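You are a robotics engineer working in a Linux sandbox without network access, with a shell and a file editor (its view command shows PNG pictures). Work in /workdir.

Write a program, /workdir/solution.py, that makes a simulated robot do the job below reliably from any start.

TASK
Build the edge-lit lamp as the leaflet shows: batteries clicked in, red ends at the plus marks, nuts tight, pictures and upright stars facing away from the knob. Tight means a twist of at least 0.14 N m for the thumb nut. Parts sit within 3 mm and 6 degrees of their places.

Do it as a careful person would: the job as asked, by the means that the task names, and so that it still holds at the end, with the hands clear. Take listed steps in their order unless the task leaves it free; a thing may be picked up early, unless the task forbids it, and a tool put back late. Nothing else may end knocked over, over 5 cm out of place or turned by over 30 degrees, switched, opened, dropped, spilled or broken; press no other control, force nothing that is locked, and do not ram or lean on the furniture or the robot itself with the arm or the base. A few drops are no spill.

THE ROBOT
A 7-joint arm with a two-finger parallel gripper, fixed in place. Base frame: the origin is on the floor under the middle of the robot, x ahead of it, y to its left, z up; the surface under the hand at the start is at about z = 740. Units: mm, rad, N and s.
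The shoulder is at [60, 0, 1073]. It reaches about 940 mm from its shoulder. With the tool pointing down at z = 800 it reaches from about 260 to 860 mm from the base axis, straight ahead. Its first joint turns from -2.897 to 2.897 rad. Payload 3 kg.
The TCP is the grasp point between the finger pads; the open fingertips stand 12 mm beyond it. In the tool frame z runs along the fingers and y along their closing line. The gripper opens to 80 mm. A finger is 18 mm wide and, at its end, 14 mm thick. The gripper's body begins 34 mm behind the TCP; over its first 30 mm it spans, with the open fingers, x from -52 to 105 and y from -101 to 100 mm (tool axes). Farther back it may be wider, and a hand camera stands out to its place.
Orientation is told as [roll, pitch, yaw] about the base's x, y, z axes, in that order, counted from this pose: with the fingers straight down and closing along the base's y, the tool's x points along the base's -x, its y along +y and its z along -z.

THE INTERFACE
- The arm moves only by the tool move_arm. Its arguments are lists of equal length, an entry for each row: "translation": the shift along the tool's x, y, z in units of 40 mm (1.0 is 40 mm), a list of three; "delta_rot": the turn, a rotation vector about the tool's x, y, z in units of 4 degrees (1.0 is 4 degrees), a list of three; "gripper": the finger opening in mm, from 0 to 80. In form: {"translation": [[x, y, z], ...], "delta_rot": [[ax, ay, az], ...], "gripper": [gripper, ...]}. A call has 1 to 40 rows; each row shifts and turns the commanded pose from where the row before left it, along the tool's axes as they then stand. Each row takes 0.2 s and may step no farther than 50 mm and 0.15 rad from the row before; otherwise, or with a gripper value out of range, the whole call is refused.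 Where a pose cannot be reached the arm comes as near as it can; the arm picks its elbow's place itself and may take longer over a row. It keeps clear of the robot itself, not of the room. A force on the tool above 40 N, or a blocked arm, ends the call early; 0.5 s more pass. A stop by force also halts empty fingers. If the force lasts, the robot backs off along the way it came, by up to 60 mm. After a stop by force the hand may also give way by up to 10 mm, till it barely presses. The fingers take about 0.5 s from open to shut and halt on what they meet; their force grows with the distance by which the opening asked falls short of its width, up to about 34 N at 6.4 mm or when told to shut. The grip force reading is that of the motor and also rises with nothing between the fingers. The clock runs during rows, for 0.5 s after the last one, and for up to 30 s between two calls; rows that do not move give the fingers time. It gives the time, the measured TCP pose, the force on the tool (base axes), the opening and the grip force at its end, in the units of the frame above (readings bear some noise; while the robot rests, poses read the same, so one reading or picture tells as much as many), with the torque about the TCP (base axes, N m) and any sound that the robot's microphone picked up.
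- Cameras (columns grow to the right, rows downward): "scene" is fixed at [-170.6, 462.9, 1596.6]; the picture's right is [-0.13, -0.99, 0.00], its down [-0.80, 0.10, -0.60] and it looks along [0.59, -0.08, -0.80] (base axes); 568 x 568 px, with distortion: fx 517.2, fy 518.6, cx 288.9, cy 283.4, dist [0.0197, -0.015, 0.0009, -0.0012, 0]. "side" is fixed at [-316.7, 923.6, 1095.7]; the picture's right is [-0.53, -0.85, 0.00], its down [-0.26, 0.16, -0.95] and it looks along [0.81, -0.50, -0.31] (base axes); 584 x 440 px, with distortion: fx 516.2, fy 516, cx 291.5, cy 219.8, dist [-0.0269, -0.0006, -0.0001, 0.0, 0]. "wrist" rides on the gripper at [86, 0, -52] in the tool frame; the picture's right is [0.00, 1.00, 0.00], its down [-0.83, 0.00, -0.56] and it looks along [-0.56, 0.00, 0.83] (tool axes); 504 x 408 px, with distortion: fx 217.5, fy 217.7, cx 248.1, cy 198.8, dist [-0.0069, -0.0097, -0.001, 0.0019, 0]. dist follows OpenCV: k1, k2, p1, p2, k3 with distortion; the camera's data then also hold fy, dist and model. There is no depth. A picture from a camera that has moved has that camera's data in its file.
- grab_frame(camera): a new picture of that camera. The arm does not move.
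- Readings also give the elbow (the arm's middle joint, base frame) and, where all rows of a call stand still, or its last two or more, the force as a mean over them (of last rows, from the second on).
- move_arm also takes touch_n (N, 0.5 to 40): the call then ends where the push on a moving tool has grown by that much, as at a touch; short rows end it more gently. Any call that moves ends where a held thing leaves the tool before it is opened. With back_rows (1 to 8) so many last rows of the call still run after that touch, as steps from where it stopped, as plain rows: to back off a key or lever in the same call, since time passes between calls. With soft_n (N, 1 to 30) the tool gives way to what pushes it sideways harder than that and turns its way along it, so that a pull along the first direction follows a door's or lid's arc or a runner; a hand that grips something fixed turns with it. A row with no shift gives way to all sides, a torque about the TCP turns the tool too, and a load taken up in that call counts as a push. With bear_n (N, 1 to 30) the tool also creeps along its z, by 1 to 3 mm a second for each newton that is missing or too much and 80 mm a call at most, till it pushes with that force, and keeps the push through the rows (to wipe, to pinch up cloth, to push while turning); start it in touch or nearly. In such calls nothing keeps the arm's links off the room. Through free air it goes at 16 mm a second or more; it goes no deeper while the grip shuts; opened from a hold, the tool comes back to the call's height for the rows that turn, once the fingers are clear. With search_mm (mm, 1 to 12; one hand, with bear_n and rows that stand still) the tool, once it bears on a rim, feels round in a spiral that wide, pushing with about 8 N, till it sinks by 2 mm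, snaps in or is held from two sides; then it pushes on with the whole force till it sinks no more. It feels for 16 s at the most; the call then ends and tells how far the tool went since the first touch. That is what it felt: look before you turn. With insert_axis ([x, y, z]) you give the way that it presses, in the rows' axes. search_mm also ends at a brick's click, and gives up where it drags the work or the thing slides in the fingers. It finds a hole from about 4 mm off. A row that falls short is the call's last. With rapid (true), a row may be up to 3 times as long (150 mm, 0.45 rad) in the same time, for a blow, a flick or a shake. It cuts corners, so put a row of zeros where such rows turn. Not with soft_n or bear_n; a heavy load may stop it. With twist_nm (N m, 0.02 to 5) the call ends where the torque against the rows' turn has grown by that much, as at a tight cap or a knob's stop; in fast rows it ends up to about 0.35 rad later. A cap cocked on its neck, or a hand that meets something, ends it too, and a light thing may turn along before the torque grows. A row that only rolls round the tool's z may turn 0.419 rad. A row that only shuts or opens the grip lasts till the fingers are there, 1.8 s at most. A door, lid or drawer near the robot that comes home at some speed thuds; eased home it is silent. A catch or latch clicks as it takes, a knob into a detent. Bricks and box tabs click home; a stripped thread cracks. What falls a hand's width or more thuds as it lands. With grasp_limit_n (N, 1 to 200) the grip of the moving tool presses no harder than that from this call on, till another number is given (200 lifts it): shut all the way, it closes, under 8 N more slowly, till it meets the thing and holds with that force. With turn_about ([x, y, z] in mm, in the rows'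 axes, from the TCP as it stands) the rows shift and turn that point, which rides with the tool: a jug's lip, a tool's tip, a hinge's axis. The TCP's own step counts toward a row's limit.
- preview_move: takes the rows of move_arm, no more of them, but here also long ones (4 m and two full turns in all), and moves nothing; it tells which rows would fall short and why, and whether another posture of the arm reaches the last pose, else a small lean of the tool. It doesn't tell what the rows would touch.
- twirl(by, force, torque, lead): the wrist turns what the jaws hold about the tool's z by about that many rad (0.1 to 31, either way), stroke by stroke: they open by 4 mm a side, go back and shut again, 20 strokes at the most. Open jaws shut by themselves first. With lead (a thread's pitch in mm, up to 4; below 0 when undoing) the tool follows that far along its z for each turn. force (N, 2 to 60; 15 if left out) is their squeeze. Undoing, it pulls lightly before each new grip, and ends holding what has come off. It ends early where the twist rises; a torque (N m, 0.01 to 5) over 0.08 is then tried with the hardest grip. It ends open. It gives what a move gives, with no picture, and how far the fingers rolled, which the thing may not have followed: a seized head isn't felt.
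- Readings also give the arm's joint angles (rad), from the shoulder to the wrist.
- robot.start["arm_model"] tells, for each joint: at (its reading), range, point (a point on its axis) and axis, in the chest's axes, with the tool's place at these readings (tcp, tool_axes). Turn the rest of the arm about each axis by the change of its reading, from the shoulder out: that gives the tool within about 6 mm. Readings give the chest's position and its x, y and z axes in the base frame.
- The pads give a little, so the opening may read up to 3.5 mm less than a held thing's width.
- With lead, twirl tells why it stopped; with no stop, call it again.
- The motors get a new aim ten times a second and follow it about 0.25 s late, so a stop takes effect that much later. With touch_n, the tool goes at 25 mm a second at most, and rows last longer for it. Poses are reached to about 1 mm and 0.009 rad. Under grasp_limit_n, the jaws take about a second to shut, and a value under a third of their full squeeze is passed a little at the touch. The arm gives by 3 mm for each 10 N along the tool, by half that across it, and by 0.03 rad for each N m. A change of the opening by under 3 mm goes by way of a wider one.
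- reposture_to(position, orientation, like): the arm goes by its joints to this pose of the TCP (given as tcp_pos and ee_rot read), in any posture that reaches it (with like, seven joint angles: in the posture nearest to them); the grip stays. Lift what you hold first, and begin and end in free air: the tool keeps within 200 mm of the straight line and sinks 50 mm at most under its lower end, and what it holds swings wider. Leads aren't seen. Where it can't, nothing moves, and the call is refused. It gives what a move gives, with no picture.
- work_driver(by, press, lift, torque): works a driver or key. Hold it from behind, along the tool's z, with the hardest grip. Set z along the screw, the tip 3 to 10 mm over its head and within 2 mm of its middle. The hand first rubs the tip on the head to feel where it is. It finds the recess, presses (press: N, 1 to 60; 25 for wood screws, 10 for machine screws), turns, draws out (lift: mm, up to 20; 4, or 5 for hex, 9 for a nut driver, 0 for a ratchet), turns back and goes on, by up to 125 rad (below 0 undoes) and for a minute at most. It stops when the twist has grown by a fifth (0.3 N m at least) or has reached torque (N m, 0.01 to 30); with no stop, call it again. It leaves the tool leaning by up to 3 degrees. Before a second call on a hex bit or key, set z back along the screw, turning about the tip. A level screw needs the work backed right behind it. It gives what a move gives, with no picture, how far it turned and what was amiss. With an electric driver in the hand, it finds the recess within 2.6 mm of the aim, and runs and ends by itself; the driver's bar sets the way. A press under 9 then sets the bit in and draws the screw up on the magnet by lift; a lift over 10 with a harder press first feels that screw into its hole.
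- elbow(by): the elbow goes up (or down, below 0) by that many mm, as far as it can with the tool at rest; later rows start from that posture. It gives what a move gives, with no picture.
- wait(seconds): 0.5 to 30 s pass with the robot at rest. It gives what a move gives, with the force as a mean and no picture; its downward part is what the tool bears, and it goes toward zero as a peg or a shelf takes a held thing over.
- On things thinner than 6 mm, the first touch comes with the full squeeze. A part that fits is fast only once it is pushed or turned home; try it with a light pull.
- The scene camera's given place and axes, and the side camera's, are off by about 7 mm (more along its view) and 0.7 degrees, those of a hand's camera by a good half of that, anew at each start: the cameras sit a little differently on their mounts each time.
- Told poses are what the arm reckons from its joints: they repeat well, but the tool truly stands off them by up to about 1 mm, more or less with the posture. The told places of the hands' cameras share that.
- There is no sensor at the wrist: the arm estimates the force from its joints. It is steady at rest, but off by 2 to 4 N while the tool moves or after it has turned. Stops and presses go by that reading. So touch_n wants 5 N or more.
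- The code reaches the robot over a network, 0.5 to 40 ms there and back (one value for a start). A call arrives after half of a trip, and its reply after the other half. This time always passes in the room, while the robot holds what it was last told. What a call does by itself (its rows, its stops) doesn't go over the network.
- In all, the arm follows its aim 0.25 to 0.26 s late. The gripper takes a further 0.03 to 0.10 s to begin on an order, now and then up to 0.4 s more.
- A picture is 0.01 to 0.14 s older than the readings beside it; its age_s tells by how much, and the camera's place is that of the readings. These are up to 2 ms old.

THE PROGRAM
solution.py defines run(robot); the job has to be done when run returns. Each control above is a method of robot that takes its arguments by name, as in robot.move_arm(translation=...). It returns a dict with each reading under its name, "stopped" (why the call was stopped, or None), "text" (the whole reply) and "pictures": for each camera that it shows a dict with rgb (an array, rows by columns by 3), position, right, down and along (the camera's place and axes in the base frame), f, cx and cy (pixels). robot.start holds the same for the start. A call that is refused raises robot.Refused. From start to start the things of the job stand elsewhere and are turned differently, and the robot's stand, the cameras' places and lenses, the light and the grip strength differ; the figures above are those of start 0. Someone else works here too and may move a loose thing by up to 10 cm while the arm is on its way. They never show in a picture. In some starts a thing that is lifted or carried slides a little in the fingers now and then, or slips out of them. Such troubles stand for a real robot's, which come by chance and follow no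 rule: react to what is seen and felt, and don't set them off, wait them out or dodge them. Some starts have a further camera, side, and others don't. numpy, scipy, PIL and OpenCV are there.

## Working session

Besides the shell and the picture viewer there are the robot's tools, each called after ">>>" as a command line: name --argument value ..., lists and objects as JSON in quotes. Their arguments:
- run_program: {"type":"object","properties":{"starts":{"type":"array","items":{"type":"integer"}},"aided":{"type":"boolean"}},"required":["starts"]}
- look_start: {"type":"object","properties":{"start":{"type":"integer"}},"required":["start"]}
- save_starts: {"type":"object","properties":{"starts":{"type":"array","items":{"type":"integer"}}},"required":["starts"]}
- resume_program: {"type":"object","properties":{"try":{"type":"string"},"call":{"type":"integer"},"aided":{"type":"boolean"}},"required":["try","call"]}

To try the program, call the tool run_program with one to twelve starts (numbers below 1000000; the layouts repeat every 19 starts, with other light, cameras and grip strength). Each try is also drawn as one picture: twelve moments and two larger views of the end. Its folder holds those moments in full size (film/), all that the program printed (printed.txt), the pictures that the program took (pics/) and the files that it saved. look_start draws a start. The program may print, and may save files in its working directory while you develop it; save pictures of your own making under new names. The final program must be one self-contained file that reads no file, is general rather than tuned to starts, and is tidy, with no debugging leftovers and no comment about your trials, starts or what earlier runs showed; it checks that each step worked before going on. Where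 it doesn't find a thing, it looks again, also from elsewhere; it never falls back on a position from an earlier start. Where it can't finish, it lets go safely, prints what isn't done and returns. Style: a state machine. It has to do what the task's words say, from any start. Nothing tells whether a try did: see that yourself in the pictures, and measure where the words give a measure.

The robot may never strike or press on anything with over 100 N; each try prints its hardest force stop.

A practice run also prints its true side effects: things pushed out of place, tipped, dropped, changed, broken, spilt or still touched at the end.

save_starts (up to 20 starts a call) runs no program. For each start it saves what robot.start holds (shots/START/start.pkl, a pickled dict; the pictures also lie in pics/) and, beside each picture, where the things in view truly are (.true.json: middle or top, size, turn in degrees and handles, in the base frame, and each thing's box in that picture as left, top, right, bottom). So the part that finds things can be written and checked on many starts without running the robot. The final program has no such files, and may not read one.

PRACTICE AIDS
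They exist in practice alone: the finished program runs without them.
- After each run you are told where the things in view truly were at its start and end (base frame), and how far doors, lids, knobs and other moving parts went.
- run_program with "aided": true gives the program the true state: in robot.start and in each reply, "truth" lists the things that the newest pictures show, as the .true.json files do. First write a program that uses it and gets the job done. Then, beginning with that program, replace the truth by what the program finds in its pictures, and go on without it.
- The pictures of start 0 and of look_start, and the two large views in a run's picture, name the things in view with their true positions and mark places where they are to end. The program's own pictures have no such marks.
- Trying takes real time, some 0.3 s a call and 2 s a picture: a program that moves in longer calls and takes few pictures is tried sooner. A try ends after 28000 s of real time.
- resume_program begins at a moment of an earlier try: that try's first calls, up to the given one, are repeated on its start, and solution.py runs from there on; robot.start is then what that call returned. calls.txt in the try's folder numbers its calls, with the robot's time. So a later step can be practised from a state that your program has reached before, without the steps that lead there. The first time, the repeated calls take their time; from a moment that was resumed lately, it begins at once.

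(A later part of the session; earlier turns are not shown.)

```bash
cd /workdir; cat src/d_view.py; cat src/h_bench.py | sed -n 1,158p
```

```text
# ---------------------------------------------------------------------------- pictures

# The wrist camera's nominal pose on the tool: columns are the picture's right, down and along.
MOUNT = shift(86.3, 0.0, -52.0) @ turn(y=-0.5972) @ turn(z=math.pi / 2)
CONTRAST = 1.3 * np.eye(3) - 1.0 / 3.0
# Middle hue and half its range in degrees, range of saturation, range of value.
SHADES = {
    "green": (140, 26, (0.18, 2), (0.2, 9)), "pink": (333, 19, (0.17, 2), (0.3, 9)),
    "blue": (218, 19, (0.25, 2), (0.35, 9)), "red": (0, 14, (0.38, 2), (0.42, 9)),
    "green dot": (146, 35, (0.11, 2), (0.4, 9)), "pink dot": (333, 25, (0.14, 2), (0.45, 9)),
    "blue dot": (218, 25, (0.16, 2), (0.5, 9)), "navy": (226, 35, (0.12, 0.62), (-1, 0.66)),
    "brass": (44, 13, (0.45, 2), (0.4, 9)), "wood": (22, 12, (0.3, 0.72), (0.33, 0.95)),
    "print": (22, 22, (0.2, 2), (-1, 0.85)), "black": (0, 360, (-1, 2), (-1, 0.42)),
    "grey": (0, 360, (-1, 0.27), (0.17, 0.62)), "pale": (0, 360, (-1, 0.17), (0.48, 9)),
    "table": (0, 360, (-1, 0.13), (0.64, 9)),
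}


class View:
    """One picture with its camera, white-balanced on the table."""

    def __init__(self, picture, tool=None, gap=80.0, mount=MOUNT):
        self.focal = np.array([picture["f"], picture["fy"]], float)
        self.centre = np.array([picture["cx"], picture["cy"]], float)
        self.dist = np.array(picture["dist"], float)
        self.pose = np.eye(4)
        self.pose[:3] = np.array([picture[key] for key in ("right", "down", "along", "position")], float).T
        left, _, right = np.linalg.svd(self.pose[:3, :3])
        self.pose[:3, :3] = left @ right
        self.tool = None
        rgb = np.asarray(picture["rgb"], np.float32)
        self.clear = np.zeros(rgb.shape[:2], bool)
        self.clear[2:-2, 2:-2] = True
        if tool is not None:
            self.tool = self.pose @ inv(MOUNT)
            self.tool[:3, 3] = tool
            self.pose = self.tool @ mount
            self.clear &= ~self._hand_mask(gap)
        self.rgb = rgb / self._white(rgb[self.clear][::15])
        self._likeness = {}

    def _hand_mask(self, gap):
        mask = np.zeros(self.clear.shape, np.uint8)
        palm = self.project(apply(self.tool, [(29, -15, -33), (29, 15, -33)]))
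        mask[int(palm[:, 1].min()):] = 1
        for solid in fingers(round(gap)).solids:
            outline = np.rint(self.project(apply(self.tool, solid.corners))).astype(np.int32)
            cv2.fillConvexPoly(mask, cv2.convexHull(outline), 1)
        return cv2.dilate(mask, np.ones((9, 9), np.uint8)) > 0

    @staticmethod
    def _white(pixels):
        pixels = pixels[np.ptp(pixels, axis=1) < 0.3 * pixels.max(1)]
        level = pixels.sum(1)
        low, high = np.percentile(level, [60, 90])
        return np.median(pixels[(level >= low) & (level <= high)], axis=0).astype(np.float32)

    def pixels(self, local):
        """Where points given in the camera's axes show."""
        x, y = np.moveaxis(np.clip(local[..., :2] / np.maximum(local[..., 2:], 1e-3), -1.8, 1.8), -1, 0)
        k1, k2, p1, p2, k3 = self.dist
        r = x * x + y * y
        gain = 1 + r * (k1 + r * (k2 + r * k3))
        bent = np.stack([x * gain + 2 * p1 * x * y + p2 * (r + 2 * x * x),
                         y * gain + 2 * p2 * x * y + p1 * (r + 2 * y * y)], -1)
        return bent * self.focal + self.centre

    def project(self, points):
        return self.pixels(apply(inv(self.pose), points))

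    def rays(self, pixels):
        ideal = (pixels - self.centre) / self.focal
        for _ in range(3):
            ideal = ideal + (pixels - self.pixels(np.c_[ideal, np.ones(len(ideal))])) / self.focal
        return unit(np.c_[ideal, np.ones(len(ideal))]) @ self.pose[:3, :3].T

    def ground(self, pixels, height):
        """Where the pixels' rays meet a level plane."""
        rays = self.rays(np.asarray(pixels, float).reshape(-1, 2))
        return self.pose[:3, 3] + rays * ((height - self.pose[2, 3]) / np.minimum(rays[:, 2:], -1e-3))

    @staticmethod
    def read(picture, pixels):
        columns, rows = np.moveaxis(np.rint(np.clip(pixels, 0, np.array(picture.shape[::-1]) - 1)).astype(int), -1, 0)
        return picture[rows, columns]

    def shows(self, pixels):
        return self.read(self.clear, pixels)

    def colours(self, pixels):
        grid = pixels.reshape(len(pixels), -1, 2).astype(np.float32)
        taken = cv2.remap(self.rgb, grid, None, cv2.INTER_CUBIC, borderMode=cv2.BORDER_REPLICATE)
        return taken.reshape(*pixels.shape[:-1], 3)

    def likeness(self, shade):
        """How much each pixel looks like a shade, from 0 to 1."""
        if shade not in self._likeness:
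            hue, saturation, value = cv2.split(cv2.cvtColor(cv2.GaussianBlur(self.rgb, (0, 0), 0.6), cv2.COLOR_RGB2HSV))
            middle, half, saturations, values = SHADES[shade]
            inside = [(half - np.abs((hue - middle + 180) % 360 - 180)) / 8,
                      (saturation - saturations[0]) / 0.1, (saturations[1] - saturation) / 0.1,
                      (value - values[0]) / 0.1, (values[1] - value) / 0.1]
            self._likeness[shade] = np.clip(np.min(inside, axis=0) + 0.5, 0, 1)
        return self._likeness[shade]

    def probe(self, shade, points, unseen=0.5):
        """The likeness at points of the room; a shade may begin with "not "."""
        pixels = self.project(points)
        found = self.read(self.likeness(shade.removeprefix("not ")), pixels)
        return np.where(self.shows(pixels), 1 - found if shade.startswith("not ") else found, unseen)

    def tones(self, pixels, bodies):
        """The colour that the models predict at each pixel, and the solid that gives it."""
        rays = self.rays(pixels)
        nearest = np.full(len(pixels), np.inf)
        tones = np.ones((len(pixels), 3))
        owners = np.zeros(len(pixels), np.int64)
        for body in bodies:
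            to_camera = inv(self.pose) @ body.pose
            eye, local = inv(to_camera)[:3, 3], rays @ body.pose[:3, :3]
            for solid in body.solids:
                corners = apply(to_camera, solid.corners)
                if corners[:, 2].min() > 5:
                    outline = self.pixels(corners)
                    near = np.flatnonzero(((pixels > outline.min(0) - 3) & (pixels < outline.max(0) + 3)).all(1))
                else:
                    near = np.arange(len(pixels) if corners[:, 2].max() > 0 else 0)
                if len(near):
                    depth = solid.depths(eye, local[near])
                    first = depth < nearest[near]
                    hit = near[first]
                    nearest[hit], tones[hit], owners[hit] = depth[first], solid.tone, id(solid)
        return tones, owners


class Edges:
    """The outline of a body as one view should show it, matched with the edges that it does show."""

    def __init__(self, view, body, others, reach, most=900):
        self.view = view
        self.points, self.normals, self.found = np.zeros((0, 3)), np.zeros((0, 2)), np.zeros((0, 2))
        self.expected = 0
        points, tangents, outward, owners = self._outline(view, body)
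        where = view.project(apply(body.pose, points))
        along = view.project(apply(body.pose, points + 0.2 * tangents)) - where
        normals = unit(along) @ [[0, 1.0], [-1.0, 0]]
        normals *= np.sign(((view.project(apply(body.pose, points + 0.2 * outward)) - where) * normals).sum(1))[:, None]
        keep = np.flatnonzero(view.shows(where) & (norm(along, axis=1) > 0.02))
        keep = keep[::len(keep) // (3 * most) + 1]
        if not len(keep):
            return
        points, where, normals, owners = points[keep], where[keep], normals[keep], owners[keep]
        probes = where + np.array([-0.1, -1.5, 0.3, 2.5])[:, None, None] * normals
        tones, met = view.tones(probes.reshape(-1, 2), [body, *others])
        tones = tones.reshape(4, -1, 3)
        contrast = (tones[0] - tones[2]) @ CONTRAST
        keep = ((met[:len(points)] == owners) & (norm(contrast, axis=1) > 0.1)
                & (norm(tones[1] - tones[0], axis=1) < 0.1) & (norm(tones[3] - tones[2], axis=1) < 0.3))
        self.expected = int(keep.sum())
        if self.expected:
            self._search(points[keep], where[keep], normals[keep], contrast[keep], reach)

    @staticmethod
    def _outline(view, body):
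        eye = apply(inv(body.pose), view.pose[:3, 3])
        parts = []
        for solid in body.solids:
            facing = np.einsum("nkj,nj->nk", solid.faces, eye - solid.points) > 0
            rim = (facing[:, 0] != facing[:, 1]) & np.isfinite(solid.tone[0])
            parts.append((solid.points[rim], solid.tangents[rim], solid.faces[rim].sum(1),
                          np.full(rim.sum(), id(solid))))
        return [np.concatenate(column) for column in zip(*parts)]

    def _search(self, points, where, normals, contrast, reach):
        steps = np.arange(-reach - 2, reach + 2.1, 0.5)
        across = normals @ [[0, 1.0], [-1.0, 0]]
        line = where[:, None] + steps[:, None] * normals[:, None]
        colours = sum(self.view.colours(line + side * across[:, None]) for side in (-0.8, 0.0, 0.8)) / 3
        weights = contrast @ CONTRAST / (contrast ** 2).sum(1)[:, None]
        fall, light_fall = (self._fall(np.einsum("nsc,nc->ns", values, weights))
                            for values in (colours, np.maximum(colours, 0) ** 2.2))
        steps = steps[2:-2]
        inner = fall[:, 2:-2]
        peak = (inner >= fall[:, 1:-3]) & (inner > fall[:, 3:-1]) & (inner > 0.2)
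        score = peak * np.minimum(inner, 0.9) * (1 - 0.45 * (steps[2:-2] / reach) ** 2)
        best, rows = score.argmax(1) + 2, np.arange(len(points))
        # Lenses blur the light itself, so the edge is placed on linear values.
        best += np.argmax([light_fall[rows, best + k] for k in (-1, 0, 1)], 0) - 1
        before, top, after = (light_fall[rows, best + k] for k in (-1, 0, 1))
        slide = steps[best] + np.clip(0.25 * (after - before) / np.maximum(2 * top - before - after, 1e-6), -0.4, 0.4)
        good = score.max(1) > 0
        self.points, self.normals = points[good], normals[good]
        self.found = (where + slide[:, None] * normals)[good]

    @staticmethod
    def _fall(profile):
        return profile[:, :-4] + profile[:, 1:-3] - profile[:, 3:-1] - profile[:, 4:]

    def misfit(self, to_camera):
        """Signed pixel distances of the model's edge points from the edges found."""
        return ((self.view.pixels(apply(to_camera, self.points)) - self.found) * self.normals).sum(1)


# ---------------------------------------------------------------------------- the bench

# The leaflet leans back from beyond this distance from the shoulder.
BACK_LIMIT, BACK_SLOPE = 865.0, 0.5
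NEAREST_PART, FARTHEST_PART, FARTHEST_STATION = 250.0, 885.0, 930.0
# With fewer points of its outline in view, a thing can't be told.
LEAST_EXTENT = 25
STATIONS = ("base", "rack", "mat", "deck")
# Balls round the wrist and the forearm: how far along the sixth axis and back along the fifth, and their radius.
FOREARM = np.array([(0, 0, 62), (45, 0, 58), (85, 0, 58), (80, 70, 48), (65, 140, 48), (0, 170, 62)])


class Bench:
    """What is known about the things on the table."""

    def __init__(self, chain):
        self.chain, self.kinds = chain, make_kinds()
        self.table = 740.0
        self.base, self.rack = Kind("base", base_solids(), post_grips(), 0, ()), Body("rack", rack_solids())
        self.mat = Body("mat", mat_solids())
        self.battens = Body("battens", [box((-80, 80), (-96, 96), (-BATTEN_HEIGHT, 0), "unknown")])
        self.loose, self.fitted = [self.kinds[name].at(None) for name in RACK_SLOTS], {}
        # The kinds of which a part was lost, and so may have toppled.
        self.upset = set()

    def bodies(self, *without):
        everything = [self.base, self.rack, self.mat, self.battens, *self.loose, *self.fitted.values()]
        return [body for body in everything if body.pose is not None and not any(body is other for other in without)]

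    def cloud(self, *without):
        return np.vstack([np.zeros((0, 3))] + [apply(body.pose, body.points) for body in self.bodies(*without)])

    def named(self, name):
        return [part for part in self.loose if part.name == name]

    def racked(self):
        return [part for part in self.loose if part.name in RACK_SLOTS
                and (part.pose is None or norm((part.pose - self.slot(part.name))[:2, 3]) < 15)]

    def slot(self, name):
        return self.rack.pose @ shift(y=RACK_SLOTS[name])

    def remove(self, part):
        self.loose = [other for other in self.loose if other is not part]
        self.fitted = {step: other for step, other in self.fitted.items() if other is not part}

    def missing(self, name):
        fitted = sum(part.name == name for part in self.fitted.values())
        return self.kinds[name].count - fitted - len(self.named(name))

    def lamp(self):
        """What shows of the lamp from above: its deck once that is on, and its base until then."""
        return next((part for part in self.fitted.values() if part.name == "deck"), self.base)

    def move_lamp(self, pose):
        """Shifts and turns the whole lamp so that what shows of it comes to a pose."""
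        shown = self.lamp().pose
        change = flat(*pose[:2, 3], shown[2, 3], yaw_of(pose)) @ inv(shown)
        for body in (self.base, *self.fitted.values()):
            body.pose = change @ body.pose

    def move_rack(self, pose):
        racked, self.rack.pose = self.racked(), pose
        for part in racked:
            part.pose = self.slot(part.name)

    def filled_rack(self):
        """The rack and what stands in it, as one body."""
        solids = [solid.placed(shift(y=RACK_SLOTS[part.name])) for part in self.racked() for solid in part.solids]
        return Body("rack", self.rack.solids + solids, self.rack.pose)

    def ground_under(self, point):
        """The height of what a small part would lie on at a place."""
        deck = next((part for part in [*self.fitted.values(), *self.loose] if part.name == "deck"), None)
        for body, top in ((deck, DECK_THICKNESS), (self.base, 0.0), (self.mat, MAT_THICKNESS)):
            if body and body.pose is not None and (np.abs(apply(inv(body.pose), point)) < body.corners.max(0))[:2].all():
                return body.pose[2, 3] + top
        return self.table

    def _settled(self, body, pose, view):
        """The pose at which a small part looks the same in a view, but lies on what is under it."""
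        if body.name in STATIONS:
            return pose
        ray = pose[:3, 3] - view.pose[:3, 3]
        return shift(*ray * (self.ground_under(pose[:3, 3]) - self.table) / ray[2]) @ pose

    def search(self, body, look, height, views, most=1, near=None, least=0.6, known=()):
        """The body as it lies wherever the views show it, the surest first; known places are tried as well."""
        def within(points):
            if near is not None:
                return norm(points[:, :2] - near[:2], axis=1) < 130 + np.abs(body.corners).max()
            farthest = FARTHEST_STATION if body.name in STATIONS else FARTHEST_PART
            return (self.chain.distance(points) > NEAREST_PART) & (self.chain.distance(points) < farthest)

        found, things = [], []
        others = self.bodies(body, *([self.rack, *self.racked()] if body.name == "rack" else self.named(body.name)))
        kin = [part for part in self.fitted.values() if part.name == body.name and part is not body]
        fixtures = [other for other in others if other in (self.rack, self.battens) and body.name != "deck"]
        for view in views:
            guesses = [(score, body.at(self._settled(body, pose, view)))
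                       for score, pose in look.matches(view, height, within, most + 1)]
            for score, guess in guesses + [(1.2, part) for part in known]:
                thing, share, doubt = recognise(guess, view, others, body.name in self.upset)
                proven = share > least or look.telling and 0.95 < score <= 1
                distinct = thing.apart(kin, 1.5 * np.abs(body.corners).max()) and not in_line(view, thing, kin)
                if (proven and distinct and exposure(thing, view, others) > 0.4
                        and all(other.distance(thing.pose[None, :3, 3] + 3 * UP) > 0 for other in fixtures)):
                    found.append((score * max(share, 0.5) - 0.1 * norm(doubt[:2]), thing))
        for _, thing in sorted(found, key=lambda match: -match[0]):
            if thing.apart(things, 16):
                things.append(thing)
        return things[:most]

    def find_rack(self, views):
        """Looks for the rack by its panes; false if the views don't show it."""
        look = rack_look(with_panels=len(self.racked()) == len(RACK_SLOTS))
        found = self.search(self.filled_rack(), look, self.table + RACK_FLOOR, views)
        if found:
            self.move_rack(found[0].pose)
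        return bool(found)

    def find_parts(self, views, only_missing=False):
        """Renews the list of loose parts as far as the views show the table."""
        for kind in self.kinds.values():
            known = self.named(kind.name)
            wanted = self.missing(kind.name) + len(known)
            if kind.look is None or wanted <= 0 or only_missing and wanted == len(known):
                continue
            unseen = [part for part in known if all(exposure(part, view, self.bodies(part)) < 0.85 for view in views)]
            found = self.search(kind, kind.look, self.table + kind.rest, views, kind.count + 1, known=known)
            parts = (unseen + [part for part in found if part.apart(unseen, 16)])[:wanted]
            self.loose = [part for part in self.loose if part.name != kind.name] + parts
            if kind.name == "deck" and parts and self.battens.pose is None:
                self.battens.pose = parts[0].pose

    def overreach(self, points):
        """How far the points stand out into where the leaflet may be."""
        return (self.chain.distance(points) - BACK_SLOPE * (points[:, 2] - self.table)).max() - BACK_LIMIT

    def hand_points(self, tool, gap, held=None):
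        points = [apply(tool, fingers(round(gap)).corners), apply(tool, PALM.corners)]
        return np.vstack(points + ([apply(tool @ held.pose, held.corners)] if held else []))

    def room(self, tool, gap, cloud):
        """The clearance of the fingers, and that of the rest of the hand."""
        return (fingers(round(gap)).at(tool).distance(cloud),
                min(PALM.at(tool).distance(cloud), apply(tool, PALM.corners)[:, 2].min() - self.table))

    def arm_room(self, joints, cloud):
        """The clearance of the wrist and the forearm."""
        tool, points, axes = self.chain.forward(joints)
        hub = apply(tool, (0, 0, -self.chain.wrist_back))
        centres = np.vstack([points[5] + FOREARM[:, :2] @ [axes[5], -axes[4]], (points[5] + hub) / 2])
        radii = np.r_[FOREARM[:, 2], FOREARM[0, 2]]
        tall = cloud[cloud[:, 2] > (centres[:, 2] - radii).min() - FAR]
        return (norm(tall[:, None] - centres, axis=2) - radii).min(initial=FAR)
```

```bash
cd /workdir; cat dev/ghost.py; cat dev/hooks.py; cat final.sh build.sh; cat dev/n.sh dev/raw.sh 2>/dev/null; ls
```

```text
# runs the real Job on a kinematic ghost arm, from saved surveys
exec(open('/workdir/dev/p1.py').read().split("def simulate")[0])
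import pickle
def dump(j): pass
OUT=[]
def note(*a, when=True):
    if a[0]=='STEP':
        if a[3] or a[5]>2.5 or a[2]=='pink pane': OUT.append(f"{'park-' if a[3] else ''}{a[2]}({a[5]}{' %s %.1f'%(a[7][[0,2]],a[8][0]) if 'pane' in a[2] and 'panel' not in a[2] else ''})")
        G.ctx=a[2]
    elif a[0]=='SETBACK': OUT.append('!'+str(a[1]).upper())
    elif a[0]==' base way' and not a[2]: OUT.append(f'base{a[1][[0,1,5]].round()}')
    elif a[0]==' pull': OUT.append(f'rack{a[1]}{a[2]}')
    elif a[0]==' deck at': OUT.append('pulldeck')
    elif a[0]=='STATE':
        G.state=a[1]
        if os.environ.get('TR'): sys.stdout.write(a[1]+' '+' '.join(OUT[-1:])+'\n'); sys.stdout.flush()
def print(*a,**k): OUT.append(' '.join(map(str,a))) if not ':' in str(a[0]) or 'Not' in a[0] else 0
class G: state=ctx=''; seen=set(); t=0
def flag(s):
    k=(s.split('=')[0],G.state,G.ctx)
    if k not in G.seen: G.seen.add(k); OUT.append(f'[{G.state[:4]} {G.ctx}: {s}]')
class Robot:
    class Refused(Exception): pass
    def __init__(s,i): s.start=load(f'/workdir/shots/{i}/start.pkl')
def ghost(k):
    i=k%19; R=np.random.default_rng(k); OUT.clear(); G.seen=set(); t0=time.time(); job=Job(Robot(i)); h=job.hand; a=h.arm; B=job.bench
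    if i==7: job.floor=restore_bench(B,load(sorted(glob.glob(f'/workdir/runs/020_start45/s0*.pkl'))[0]))
    elif i<12: job.floor=restore_bench(B,load(sorted(glob.glob(f'/workdir/runs/012_start{i+19}/s0*.pkl'))[0]))
    else:
        B0,F=bench_of(i); B.__dict__.update({k:v for k,v in B0.__dict__.items() if k!='chain'}); F.bench=B; job.floor=F
    job.rack_home=B.rack.pose; im0=draw(B,job.floor); a.opening=0
    def check(p,target):
        s=CH.stretch(p)-FULL_STRETCH
        if s>3: flag(f'stretch={s:.0f}')
        cl=B.cloud(target,*[B.battens]*(G.ctx=='deck')); cl=cl[norm(cl-p[:3,3],axis=1)<300]
        f,m=B.room(p,a.gap,cl)
        if f<-1 and G.state not in('PULL_RACK','RETURN_RACK','PULL_DECK'): flag(f'finger={f:.1f}')
        if m<1 and G.state not in('PULL_RACK','RETURN_RACK','PLACE_BASE'): flag(f'palm={m:.1f}')
    def rows(poses,**o):
        if 'grasp_limit_n' in o: a.gap=(19 if G.state=='PLACE_BASE' else job.plan.grip.width-1) if a.opening==0 else a.opening
        elif not h.held and G.state not in('PLACE_BASE','TIGHTEN'): a.gap=a.opening
        for p in poses[::-3]: check(p,B.base if G.state=='PLACE_BASE' else job.plan and job.plan.part if G.state!='FIT' or h.held else None)
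        a.aim=a.pose=poses[-1]; a.stopped=None; a.heard='snap'; j=CH.solve(a.pose); a.joints=a.joints if j is None else j; return True
    def swing(goal,j):
        r=h._way_room(a.joints,j,B.cloud())
        if r<8: flag(f'way={r:.0f}')
        a.aim=a.pose=goal; a.joints=j; a.stopped=None; return True
    def feel(step,**o):
        if step[2]==-16 and G.state=='FIT': a.move(shift(z=-9)@a.aim); return False
        if G.state in('FIT','PARK') and G.ctx not in('pink pane','green pane'): step=step+(4 if G.ctx=='battery' and G.state=='FIT' else 2.5)*UP
        a.move(shift(*step)@a.aim); return True
    def twirl(**o):
        cl=B.cloud(B.fitted[job.step]); r=min(B.room(a.pose@turn(z=q),30,cl)[1] for q in turns(24))
        if r<5: flag(f'twirl={r:.0f}')
        a.stopped='torque asked'; return 37
    a._rows,a.swing,a.feel,a.twirl=rows,swing,feel,twirl
    h.picture=lambda:None; h.sight=lambda b,v:True; h.sight_held=lambda v,s:None; h.lean_of=lambda p,v:np.eye(4); globals()['extent']=lambda *a:99; B.find_parts=lambda *a,**k:None
    def survey(): OUT.append('SURVEY'); return State.GIVE_UP
    job.survey=survey
    def recover(): return None
    job.recover=recover
    if k>=19:
        jig=lambda p,d,r: p@flat(*R.normal(0,d,2),0,R.normal(0,r))
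        for p in B.loose:
            if p.look: p.pose=jig(p.pose,.8,.01)
        B.move_lamp(jig(B.base.pose,.5,.003))
        pd,sb,pu,pick=h.put_down,h.slide_base,h.push,job.pick
        def put_down(goal):
            pd(goal); p=B.loose[-1]; p.pose=jig(p.pose,1,.03)
        def slide_base(plan,way):
            sb(plan,way); B.move_lamp(jig(B.base.pose,3,.025))
        def push(body,grips,d):
            p=pu(body,grips,d); return jig(p,abs(d)/40,abs(d)/2500)
        events={int(R.integers(0,6)):'move'} if R.random()<.7 else {}
        for _ in range(R.integers(0,3)): events.setdefault(int(R.integers(0,16)),'drop')
        count=[0]
        def picking():
            part=job.plan.part
            if not part.look or part.name=='deck': return pick()
            count[0]+=1; ev=events.get(count[0]-1)
            if not ev: return pick()
            plan=job.floor.clearance(B.bodies(part)); here=part.pose[:3,3]
            for _ in range(400):
                kind=B.kinds[part.name]; yaw=yaw_of(part.pose)
                if ev=='move': spot=here[:2]+R.uniform(30,100)*unit(R.normal(size=2))
                else:
                    if kind.postures: kind=kind.postures[R.choice([0,2,2,2,3] if 'bar' in part.name else [0,1,2])]
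                    spot=here[:2]+R.normal(0,20,2)+(B.base.pose[:2,3]-here[:2])*max(0,R.uniform(-1,1)); yaw+=R.normal(0,.3)
                new=kind.at(flat(*spot,B.table+kind.rest,yaw))
                if job.floor.read(plan,in_plan(apply(new.pose,new.points))).min()>(12 if ev=='move' else 4) and 380<CH.distance(new.pose[:3,3])<820:
                    B.remove(part); B.loose.append(new); OUT.append(f'<{ev} {part.name} {qi(new)}>'); job.setbacks+=1; return State.CHOOSE
            return pick()
        h.put_down,h.slide_base,h.push,job.pick=put_down,slide_base,push,picking
        job.recover=lambda:(State.CHOOSE if not h.held else None)
    job.run(State.CHOOSE)
    if k>=19:
        bad='built' not in OUT[-1]; O=[o for o in OUT if 'battery: finger=-1' not in o and not o.startswith('pink pane(')]
        O=[o for o,b in zip(O,['']+O) if o!=b]
        OUT[:]=O if bad else ['ok',f"parks{sum(o.startswith('park') for o in OUT)}"]+[o for o in O if o[0] in '[!']
        if bad: pickle.dump(dict(table=B.table,fixed=[b.pose for b in (B.base,B.rack,B.mat,B.battens)],loose=[(p.name,p.pose) for p in B.loose],quarters=[qi(p) for p in B.loose],fitted={i:(p.name,p.pose) for i,p in B.fitted.items()},floor=(job.floor.corner,job.floor.strange)),open(f'/tmp/g{k}.pkl','wb'))
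    sys.stdout.write(f'{k}/{i}: '+' '.join(OUT)+f' {time.time()-t0:.0f}s\n'); sys.stdout.flush()
    im=np.ascontiguousarray(np.hstack([im0,draw(B,job.floor)])); cv2.putText(im,str(k),(5,20),0,.7,(255,0,0),2); return im
if __name__=='__main__':
    from multiprocessing import Pool
    L=[x for a in sys.argv[1:] for x in (range(*map(int,a.split(':'))) if ':' in a else [int(a)])] or range(19)
    out(Pool(2).map(ghost,L,1)[:6],2)


# ---- development hooks (not part of the final program)
import pickle, time, sys
RESUME_FOR = 330
FORCED = ''
np.set_printoptions(precision=2, suppress=True, linewidth=200)
class Logged:
    """counts calls, logs them"""
    def __init__(s, robot): s.r = robot; s.n = 0; s.start = robot.start; s.Refused = robot.Refused; s.log = open('log.txt', 'w'); s.t = 0; s.truth = None
    def __getattr__(s, k):
        f = getattr(s.r, k)
        def g(**kw):
            o = f(**kw); s.n += 1; s.t = o.get('t', s.t)
            if s.t > CAP[0]: raise SystemExit('dev time cap')
            if k == 'twirl' or 'heard' in o['text']: s.log.write('   RAW ' + repr({a: b for a, b in o.items() if a not in ('text', 'pictures', 'tcp_pos', 'ee_rot', 'joint angles', 'elbow', 'chest position', 'chest axes', 'truth')})[:700] + '\n')
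            if o.get('truth'): s.truth = o['truth']
            if k != 'grab_frame':
                extra = [l for l in o['text'].split('\n') if not l.startswith(('t:', 'tcp', 'ee_', 'contact', 'wrist_t', 'finger_g', 'grasp_f', 'joint a', 'elbow', 'chest', 'joints allow', 'mean force', 'stops so far'))]
                opts = {a: b for a, b in kw.items() if a not in ('translation', 'delta_rot', 'gripper', 'position', 'orientation', 'like')}
                s.log.write(f"  {s.n} t{s.t} {k[:4]} {len(kw.get('gripper', []))} {opts} {o['tcp_pos']} {o['ee_rot']} F{o['contact_force']} T{o['wrist_torque']} g{o['finger_gap']}/{o['grasp_force']} {' | '.join(extra)[:260]}\n"); s.log.flush()
            return o
        return g
LOG = None; CAP = [3600]
def note(*a, when=True):
    if when: LOG.log.write(' '.join(str(x) for x in a) + '\n'); LOG.log.flush()
_pic = Worker.picture
def _picture(self):
    p = dict(self.arm.picture('wrist')); p['tcp'] = self.arm.pose[:3, 3].copy(); p['gap'] = self.arm.gap; p['mount'] = self.mount
    p['bodies'] = [(b.name, b.pose) for b in self.bench.bodies()]; p['quarters'] = [qi(b) for b in self.bench.bodies()]; p['held'] = self.held and (self.held.name, self.held.pose); p['table'] = self.bench.table
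    p['truth'] = LOG.truth
    pickle.dump(p, open(f'v{LOG.n:04d}.pkl', 'wb')); note(f'  {LOG.n} picture')
    return View(p, p['tcp'], p['gap'], self.mount)
Worker.picture = _picture
def qi(p): return [q.solids for q in p.postures].index(p.solids) if p.postures else 0
def six(a, b): return (offset(a, b) * [1, 1, 1, 1e3, 1e3, 1e3]).round(1)
def dump(job):
    w = job.hand; B = w.bench; F = job.floor
    pickle.dump(dict(mount=w.mount, table=B.table, aim=w.arm.aim, opening=w.arm.opening, fixed=[b.pose for b in (B.base, B.rack, B.mat, B.battens)], loose=[(p.name, p.pose) for p in B.loose], quarters=[qi(p) for p in B.loose], upset=B.upset, leaning=job.leaning,
        fitted={i: (p.name, p.pose) for i, p in B.fitted.items()}, floor=(F.corner, F.strange), home=job.rack_home, sets=(job.doubtful, job.felt, job.slack)), open(f's{LOG.n:04d}.pkl', 'wb')); note('  state', LOG.n)
def restore_bench(B, s):
    B.table = s['table']; B.base.pose, B.rack.pose, B.mat.pose, B.battens.pose = s['fixed']; B.loose = [(B.kinds[n].postures[q] if q else B.kinds[n]).at(p) for (n, p), q in zip(s['loose'], s.get('quarters', [0] * 99))]; B.upset = s.get('upset', set()); B.fitted = {i: B.kinds[n].at(p) for i, (n, p) in s['fitted'].items()}
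    F = Floor.__new__(Floor); F.bench = B; F.corner, F.strange = s['floor']; st = np.arange(0, 1400, CELL); F.spots = F.corner + st + 1j * st[:, None]; return F
def restore(job, f):
    s = pickle.load(open(f, 'rb')); w = job.hand; w.mount, w.arm.aim, w.arm.opening, job.rack_home = s['mount'], s['aim'], s['opening'], s['home']; job.floor = restore_bench(job.bench, s); job.doubtful, job.felt, job.slack = s.get('sets', (set(), set(), set())); job.leaning = s.get('leaning', {})
def run(robot):
    global LOG
    LOG = Logged(robot); job = Job(LOG)
    import glob
    if robot.start['t'] > 0:
        for f in sorted(glob.glob('/workdir/runs/*/s0*.pkl'), reverse=True):
            if FORCED in f if FORCED else norm(pickle.load(open(f, 'rb')).get('aim', np.eye(4))[:3, 3] - robot.start['tcp_pos']) < 2.2 and any(f' t{robot.start["t"] - d:.1f} ' in open(f[:-9] + 'log.txt').read() for d in (0, .1, .2, .3)):
                LOG.n = int(f[-8:-4]); CAP[0] = robot.start['t'] + RESUME_FOR; restore(job, f); note('restored', f); return job.run(State.CHOOSE)
        raise SystemExit('no state')
    job.run()
#!/bin/bash
# final.sh -> solution.py without the development lines
cd /workdir; cat src/[a-z]_*.py | grep -v '^ *note(' > ${1:-solution.py}; python -c "import ast;ast.parse(open('${1:-solution.py}').read())" && wc -l ${1:-solution.py}
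#!/bin/bash
# build.sh FILES... -> solution.py
cd /workdir; cat "$@" > solution.py; python -c "import ast;ast.parse(open('solution.py').read())" && wc -l solution.py
#!/bin/bash
# n.sh START FROM TO [RUN]: notes only
/workdir/dev/raw.sh "$@" | awk '/^ [0-9]+ /{n=$1; if ($0 !~ /@|stop/) next} {print n":"$0}' | sed 's/ skew.*//; s/\. / /g; s/  */ /g' | cut -c1-120
#!/bin/bash
# raw.sh START FROM TO [RUN]: every call, short
d=$(ls -d /workdir/runs/${4:-*}_start$1 | tail -1)
awk -v a=$2 -v b=$3 '{ if ($1 ~ /^[0-9]+$/) n=$1; if (n>=a && n<=b) print }' $d/log.txt | grep -v 'STATE\|^  state\|RAW\|^found' | sed "s/, /,/g; s/{}//; s/  */ /g; s/the force on the tool changed by as much.*/TOUCH/; s/'//g; s/{grasp_limit_n: 200.0}/GRIP/; s/ T\[[^]]*\]//; s/: /:/g; s/ t[0-9.]* / /; s/move/m/; s/{touch_n:/{/; s/stopped in row/@/" | sed "s/stops so far.*//" | cut -c1-150
build.sh
dev
final.sh
pics
runs
shots
solution.py
src
src_016
src_020
src_021
src_025
src_027
src_ctx4
start0
tr.py
```

```bash
cd /workdir; grep -n "slide_of_sheet" -A32 src/f_finder.py | head -60; for s in 85 86 87 88 90 91 92 93 94 95 96 102; do echo "== $s (L$((s%19)))"; awk '/^STEP/{p=($0 ~ /panel/)} p && /^STEP|short|SETBACK/' runs/027_start$s/log.txt | sed 's/cost [0-9.]* //; s/ skew.*//; s/\. / /g; s/  */ /g; s/STEP [0-9]* //; s/ panel//' | tr '\n' ' ' | cut -c1-520; echo; done
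```

```text
186:def slide_of_sheet(view, sheet, margin):
187-    """The pose of a plain sheet, seen edge-on, that has slid between the fingers; None if it sits as before.
188-
189-    The sheet's rim shows as a narrow ridge, with a step in colour at each of its corners.
190-    """
191-    pads = view.tool @ shift(z=4)
192-    corners = apply(inv(pads) @ sheet.pose, np.unique(sheet.corners * [1, 0, 1], axis=0))
193-    corners = corners[np.argsort(np.angle((corners - corners.mean(0)) @ [1, 0, 1j]))]
194-    eye = apply(inv(pads), view.pose[:3, 3])
195-    sides = [(a, b) for a, b in zip(corners, np.roll(corners, -1, 0)) if np.cross(b - a, eye - a)[1] > 0]
196-    ends = np.unique(np.vstack(sides), axis=0)
197-    points = np.vstack([ends] + [a + (b - a) * np.linspace(0, 1, 25)[1:-1, None] for a, b in sides])
198-    slides = lattice(np.arange(-8, 8.1), np.arange(-1.5, 7, 1.5), np.arange(-0.4, 0.401, 0.01))
199-    moved = (points @ [1, 0, 1j]) * np.exp(-1j * slides[:, 2:]) + in_plan(slides)[:, None]
200-    moved = np.stack([moved.real, np.broadcast_to(points[:, 1], moved.shape), moved.imag], -1)
201-    local = apply(inv(view.pose) @ pads, moved)
202-    where, aside = view.pixels(local), (2 * view.focal[0] / local[..., 2:] + 2) * [1, 0]
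203-    middle, left, right, above, below = (view.colours(where + step) for step in (0, -aside, aside, (0, -1.5), (0, 1.5)))
204-    seen = (where[..., 1] > 3) & (where[..., 1] < view.project(apply(view.tool, (29, 0, -33)))[1] - 4)
205-    ridge = np.minimum(np.minimum(norm(middle - left, axis=-1), norm(middle - right, axis=-1)) / 0.12, 1)
206-    step = np.minimum(norm(above - below, axis=-1) / 0.15, 1)
207-    rim = (seen * (ridge - 0.3 - step))[:, len(ends):].reshape(len(slides), len(sides), -1)
208-    lengths = np.abs(np.gradient(where[:, len(ends):, 1].reshape(rim.shape), axis=2))
209-    scores = ((rim * lengths).sum((1, 2)) + 20 * (seen * (step - 0.5))[:, :len(ends)].sum(1)
210-              - np.abs(slides) @ [1.5, 2, 60])
211-    x, z, pitch = slides[scores.argmax()]
212-    note(' sheet', x, z, round(pitch, 2), round(scores.max() - scores[(np.abs(slides) < (2.5, 2.5, 0.035)).all(1)].max()))
213-    if scores.max() < scores[(np.abs(slides) < (2.5, 2.5, 0.035)).all(1)].max() + margin:
214-        return None
215-    return pads @ shift(x, 0, z) @ turn(y=pitch) @ inv(pads) @ sheet.pose
== 85 (L9)
long grip [57 0 30.] [-0.43 0 -0.9 ] 0.9  short -0.2 left grip [ 0 0 27.] [ 0 0 -1.] -1.0  short 0.3 right grip [ 0 0 27.] [ 0 0 -1.] -1.0  short -0.3 star grip [76 0 29.] [-0.3 0 -0.96] 1.0  short -0.1 

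== 86 (L10)
long grip [57 0 29.] [-0.3 0 -0.96] 1.0  short -0.0 left grip [ 0 0 27.] [ 0 0 -1.] -1.0  short 0.0 right grip [ 0 0 27.] [ 0 0 -1.] -1.0  short -0.1 star grip [-76 0 30.] [ 0.39 -0 -0.92] 0.9  short 0.2 

== 87 (L11)
long grip [57 0 30.] [-0.43 0 -0.9 ] 0.9  short 0.6 left grip [ 0 0 27.] [ 0 0 -1.] -1.0  short 0.3 right grip [ 0 0 27.] [ 0 0 -1.] -1.0  short 0.4 star grip [76 0 29.] [-0.3 0 -0.96] 1.0  short 0.1 

== 88 (L12)
long grip [57 0 30.] [-0.43 0 -0.9 ] 0.9  short 0.1 left grip [ 0 0 27.] [ 0 0 -1.] -1.0  short -0.1 right grip [ 0 0 27.] [ 0 0 -1.] -1.0  short -0.0 star grip [76 0 29.] [-0.3 0 -0.96] 1.0  short -0.2 

== 90 (L14)
long grip [57 0 30.] [-0.43 0 -0.9 ] 0.9  short 0.1 left grip [ 0 0 27.] [ 0 0 -1.] -1.0  short 0.1 right grip [ 0 0 27.] [ 0 0 -1.] -1.0  short 0.1 star grip [-76 0 29.] [ 0.3 0 -0.96] -1.0  short -0.4 

== 91 (L15)
long grip [57 0 30.] [-0.43 0 -0.9 ] 0.9  short 6.3  short 6.3 long grip [-19 0 27.] [ 0 0 -1.] -1.0  short 0.0 left grip [ 0 0 27.] [ 0 0 -1.] -1.0  short 0.2 right grip [ 0 0 27.] [ 0 0 -1.] -1.0  short 0.1 star grip [76 0 29.] [-0.3 0 -0.96] 1.0  short 2.8  short 2.8 star grip [-19 0 27.] [ 0 0 -1.] -1.0  short 26.3  short 25.9 SETBACK the star did not go in  short 16.4  short 16.2 SETBACK the star did not go in  short 16.6  short 16.6 SETBACK the star did not go in  short 18.4  short 14.2 SETBACK the star did n

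== 92 (L16)
long grip [57 0 30.] [-0.43 0 -0.9 ] 0.9  short 0.2 left grip [ 0 0 27.] [ 0 0 -1.] -1.0  short 4.1  short 4.1 right grip [ 0 0 27.] [ 0 0 -1.] -1.0  short 0.2 star grip [76 0 29.] [-0.3 0 -0.96] 1.0  short 0.3 

== 93 (L17)
long grip [-76 0 29.] [ 0.3 0 -0.96] -1.0  short 0.0 left grip [ 0 0 27.] [ 0 0 -1.] -1.0  short -0.0 right grip [ 0 0 27.] [ 0 0 -1.] -1.0  short 0.0 star grip [-76 0 30.] [ 0.39 -0 -0.92] 0.9  short 39.0  short 39.2 SETBACK the star did not go in  short 37.3  short 37.3 SETBACK the star did not go in  short 36.0  short 36.0 SETBACK the star did not go in  short 35.9  short 35.9 SETBACK the star did not go in  short 36.0  short 36.0 SETBACK the star did not go in  short 34.7  short 34.7 SETBACK the star did not go

== 94 (L18)
long grip [57 0 30.] [-0.43 0 -0.9 ] 0.9  short -0.2 left grip [ 0 0 27.] [ 0 0 -1.] -1.0  short -0.4 right grip [ 0 0 27.] [ 0 0 -1.] -1.0  short -0.3 star grip [76 0 29.] [-0.3 0 -0.96] 1.0  short 0.4 

== 95 (L0)
long grip [57 0 30.] [-0.43 0 -0.9 ] 0.9  short 0.1 left grip [ 0 0 27.] [ 0 0 -1.] -1.0  short 0.8 right grip [ 0 0 28.] [-0.15 0 -0.99] 1.0  short 0.3 star grip [76 0 29.] [-0.3 0 -0.96] 1.0  short 0.5 

== 96 (L1)
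long grip [57 0 29.] [-0.3 0 -0.96] 1.0  short 0.2 left grip [ 0 0 27.] [ 0 0 -1.] -1.0  short 0.2 right grip [ 0 0 27.] [ 0 0 -1.] -1.0  short 0.2 star grip [-76 0 30.] [ 0.39 -0 -0.92] 0.9  short 32.1  short 32.1 SETBACK the star did not go in  short 33.5  short 33.4 SETBACK the star did not go in  short 0.9 

== 102 (L7)
long grip [57 0 30.] [-0.43 0 -0.9 ] 0.9  short 28.8  short 28.8 SETBACK the long did not go in  short 27.1  short 27.2 SETBACK the long did not go in  short 26.8  short 26.8 SETBACK the long did not go in  short 26.6  short 26.6 SETBACK the long did not go in  short -1.1 left grip [ 0 0 27.] [ 0 0 -1.] -1.0  short 0.4 right grip [ 0 0 27.] [ 0 0 -1.] -1.0  short 0.2 star grip [-76 0 29.] [ 0.3 0 -0.96] -1.0 SETBACK the star slipped out of the fingers star grip [-76 0 29.] [ 0.3 0 -0.96] -1.0  short 8.6  short 8.2 
```

```bash
cd /workdir; for s in 91 102; do echo "== $s"; awk '{ if ($1 ~ /^[0-9]+$/) n=$1 } /^STEP.*panel|SETBACK/{print n": "$0}' runs/027_start$s/log.txt | cut -c1-60 | head -12; done
```

```text
== 91
91: SETBACK the pink bar is not where it was
223: STEP 6 long panel  cost 1.2 grip [57.  0. 30.] [-0.43  
251: STEP 6 long panel  cost 0.6 grip [-19.   0.  27.] [ 0. 
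274: STEP 7 left panel  cost 0.0 grip [ 0.  0. 27.] [ 0.  0.
295: STEP 8 right panel  cost 0.0 grip [ 0.  0. 27.] [ 0.  0
316: STEP 9 star panel  cost 1.7 grip [76.  0. 29.] [-0.3   
344: STEP 9 star panel  cost 0.2 grip [-19.   0.  27.] [ 0. 
365: SETBACK the star panel did not go in
381: SETBACK the star panel did not go in
395: SETBACK the star panel did not go in
411: SETBACK the star panel did not go in
428: SETBACK the star panel did not go in
== 102
299: STEP 6 long panel  cost 1.2 grip [57.  0. 30.] [-0.43  
315: SETBACK the long panel did not go in
328: SETBACK the long panel did not go in
341: SETBACK the long panel did not go in
354: SETBACK the long panel did not go in
376: STEP 7 left panel  cost 0.0 grip [ 0.  0. 27.] [ 0.  0.
397: STEP 8 right panel  cost 0.0 grip [ 0.  0. 27.] [ 0.  0
418: STEP 9 star panel  cost 1.7 grip [-76.   0.  29.] [ 0.3
426: SETBACK the star panel slipped out of the fingers
432: STEP 9 star panel  cost 1.7 grip [-76.   0.  29.] [ 0.3
608: SETBACK the deck was not felt under the blue pane
```

```bash
cd /workdir; dev/raw.sh 91 223 273 027 | cut -c1-135
```

```text
 223 picture
 seen base [ 0.2 -2.4 -0.2 0.3 0.2 -14.2] 0.96
 SEATED battery [-0.4 0.2 -0.1 -0.1 -9.3 0.3] 0.88
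STEP 6 long panel cost 1.2 grip [57. 0. 30.] [-0.43 0. -0.9 ] 0.9 skew [0. 0. 0.]
 224 repo 0 [638.8,304.0,917.7] [0.0,-0.452,2.133] F[0.1,-1.9,1.9] g17.8/0.1 
 225 m 2 [638.8,304.2,917.8] [0.0,-0.45,2.133] F[0.2,-2.1,2.1] g17.8/0.2 
 226 picture
 seen rack [-1.5 0.9 0.1 0.2 0.7 -2.6] 0.91
 227 m 13 [638.8,305.6,798.1] [0.0,-0.452,2.133] F[0.4,-2.4,1.2] g17.8/0.1 
 228 m 6 {8.0} [638.5,305.7,778.8] [0.0,-0.452,2.133] F[-0.9,-0.5,-0.2] g17.8/0.1 
 229 m 3 {8.0} [638.7,305.9,776.4] [0.0,-0.45,2.133] F[0.1,0.4,0.0] g17.8/0.1 
 230 m 2 GRIP [638.7,305.9,776.3] [0.0,-0.45,2.133] F[0.3,0.7,0.0] g3.3/25.9 
 231 m 5 [638.9,306.2,810.5] [0.0,-0.45,2.133] F[0.3,0.2,-0.8] g3.3/25.6 
 232 m 3 [638.3,306.2,874.4] [0.002,-0.45,2.133] F[-0.1,1.4,-0.8] g3.3/26.0 
 233 repo 0 [552.8,566.0,875.4] [-0.003,-0.447,2.43] F[0.3,-0.5,0.7] g3.3/26.3 
 234 m 6 [553.1,566.3,824.0] [-0.003,-0.449,2.428] F[-0.2,0.4,0.6] g3.3/26.0 
 235 picture
 seen base [-0.4 0.1 0.1 -0.3 -0.1 -0.2] 0.82
 held [-0.1 0.5 0.1 -3.6 -0.9 -2.3] 0.98
 236 m 40 [553.8,568.2,815.9] [-0.002,-0.431,2.438] F[1.1,0.6,-0.1] g3.3/27.1 
 237 m 18 [553.4,566.5,812.8] [-0.002,-0.449,2.428] F[-1.0,2.3,0.5] g3.3/25.9 
 entered [-0.4 0. -1.1 -1.1 0.1 -1.4]
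 238 m 19 {8.0} [552.8,566.9,787.7] [-0.002,-0.452,2.428] F[-0.6,-1.1,2.1] g3.3/25.9 @ 18:TOUCH
 short 6.3
 239 m 5 {8.0} [552.8,566.9,787.7] [-0.002,-0.45,2.428] F[-1.0,0.3,0.9] g3.3/25.9 @ 4:TOUCH
 short 6.3
 240 m 2 GRIP [552.8,566.9,787.6] [-0.002,-0.45,2.428] F[0.1,0.5,-0.5] g15.5/0.1 
 241 m 4 [553.0,566.5,817.1] [0.0,-0.45,2.426] F[0.1,-0.1,-1.0] g15.5/0.0 
 242 m 1 [552.6,567.0,835.0] [-0.002,-0.45,2.426] F[0.6,-0.1,-1.3] g15.5/0.0 
 243 repo 0 [485.6,579.9,939.6] [0.003,0.302,0.937] F[3.0,-0.4,-6.0] g15.5/0.0 
 244 m 2 [485.5,580.0,939.5] [0.005,0.302,0.939] F[3.0,-0.2,-6.2] g15.5/0.0 
 245 picture
 seen base [ 0.2 -0.2 -0.2 0.2 0. -0.2] 0.92
 SEATED long panel [-0.2 0.4 7.8 -2.5 41.4 -1.2] 0.21
 246 repo 0 [508.9,601.1,845.9] [0.002,0.005,0.858] F[0.5,-0.7,-5.1] g15.5/0.0 
 247 m 2 [508.8,601.1,846.0] [0.002,0.005,0.858] F[0.6,-0.6,-5.1] g15.5/0.1 
 248 picture
 seen base [-0.5 -0.1 -0.1 0.4 0.6 0. ] 0.89
 249 m 5 [508.8,602.2,816.6] [0.004,0.003,0.858] F[1.1,0.1,-2.5] g0.0/18.3 
 250 m 12 {10} [509.0,602.2,816.6] [0.007,0.0,0.859] F[0.5,0.1,1.6] g0.0/18.6 @ 5:TOUCH
 251 m 4 [508.7,601.6,845.6] [-0.002,-0.003,0.859] F[0.7,-0.4,0.0] g0.0/18.0 
 PROUD long panel 20.198286176183046
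STEP 6 long panel cost 0.6 grip [-19. 0. 27.] [ 0. 0. -1.] -1.0 skew [0. 0. 0.]
 252 repo 0 [495.4,615.7,843.3] [-0.002,-0.005,-0.712] F[1.6,-4.7,-4.3] g0.0/17.9 
 253 m 2 [495.6,615.5,843.1] [-0.004,-0.005,-0.71] F[1.5,-4.8,-4.4] g0.0/18.4 
 254 picture
 seen base [ 0.1 0.1 -0.3 0.4 -0.1 -1.3] 0.83
 255 m 5 [495.6,615.7,820.8] [-0.004,-0.005,-0.71] F[-0.3,-4.3,-4.0] g12.9/0.0 
 256 m 6 {8.0} [495.4,615.6,801.3] [-0.004,-0.005,-0.71] F[1.6,0.5,0.4] g12.9/0.1 
 257 m 3 {8.0} [495.3,615.6,798.7] [-0.004,-0.005,-0.71] F[-0.7,-0.4,0.4] g12.9/0.1 
 258 m 2 GRIP [495.3,615.6,798.7] [-0.004,-0.005,-0.71] F[-0.7,-0.6,0.6] g3.7/26.0 
 259 m 5 [495.9,615.9,833.1] [-0.004,-0.005,-0.71] F[-0.8,0.1,-1.0] g3.7/26.5 
 260 m 1 [495.4,615.6,846.9] [-0.004,-0.005,-0.71] F[-1.3,-1.1,-1.4] g3.7/26.1 
 261 repo 0 [495.6,615.9,847.2] [-0.004,-0.005,-0.71] F[-1.7,-0.8,-1.0] g3.7/26.1 
 262 m 4 [495.7,616.0,821.1] [-0.004,-0.005,-0.71] F[-0.1,-0.7,-1.1] g3.7/25.8 
 263 picture
 seen base [-0.1 -0. -0.2 0.3 0.2 0.3] 0.81
 held [0.1 0.4 0.1 2.4 3.4 1.9] 0.52
 slid [ -1.2 0. -0.3 2.5 186.5 7.4] 0.95
 264 m 3 [494.7,617.1,821.7] [0.002,-0.19,-0.707] F[-0.4,-1.5,0.0] g3.7/25.6 
 265 picture
 seen base [-0.2 0.1 -0.3 0.4 0.3 -0.5] 0.86
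 held [-0.3 0.1 0.5 -1.8 -1. -1.6] 0.85
 slid [-0.6 0.1 0.9 -1.7 -2.3 -1.6] 0.86
 266 m 40 [494.6,615.3,810.2] [0.005,-0.16,-0.7] F[0.2,0.0,2.0] g3.7/26.3 
 267 m 18 [494.4,617.1,808.6] [-0.002,-0.19,-0.712] F[-0.5,-1.1,-0.5] g3.7/25.8 
 entered [-0.1 0.3 0.1 3. -4.5 3.4]
 268 m 19 {8.0} [494.3,616.9,778.4] [-0.002,-0.187,-0.712] F[-0.8,-0.6,1.9] g3.7/26.4 @ 19:TOUCH
 short 0.0
 269 m 2 GRIP [494.2,616.9,778.4] [-0.002,-0.187,-0.712] F[-0.7,0.6,1.3] g15.5/0.0 
 270 m 3 [494.2,616.6,807.1] [-0.003,-0.187,-0.712] F[-0.1,0.3,0.1] g15.5/0.1 
 271 m 1 [494.2,616.7,815.5] [-0.002,-0.187,-0.712] F[0.3,0.9,0.3] g15.5/0.1 
 272 repo 0 [485.6,580.4,939.6] [0.0,0.3,0.937] F[1.0,4.9,2.9] g15.5/0.1 
 273 m 2 [485.4,580.5,939.9] [0.0,0.3,0.937] F[0.7,5.1,2.9] g15.5/0.1 
```

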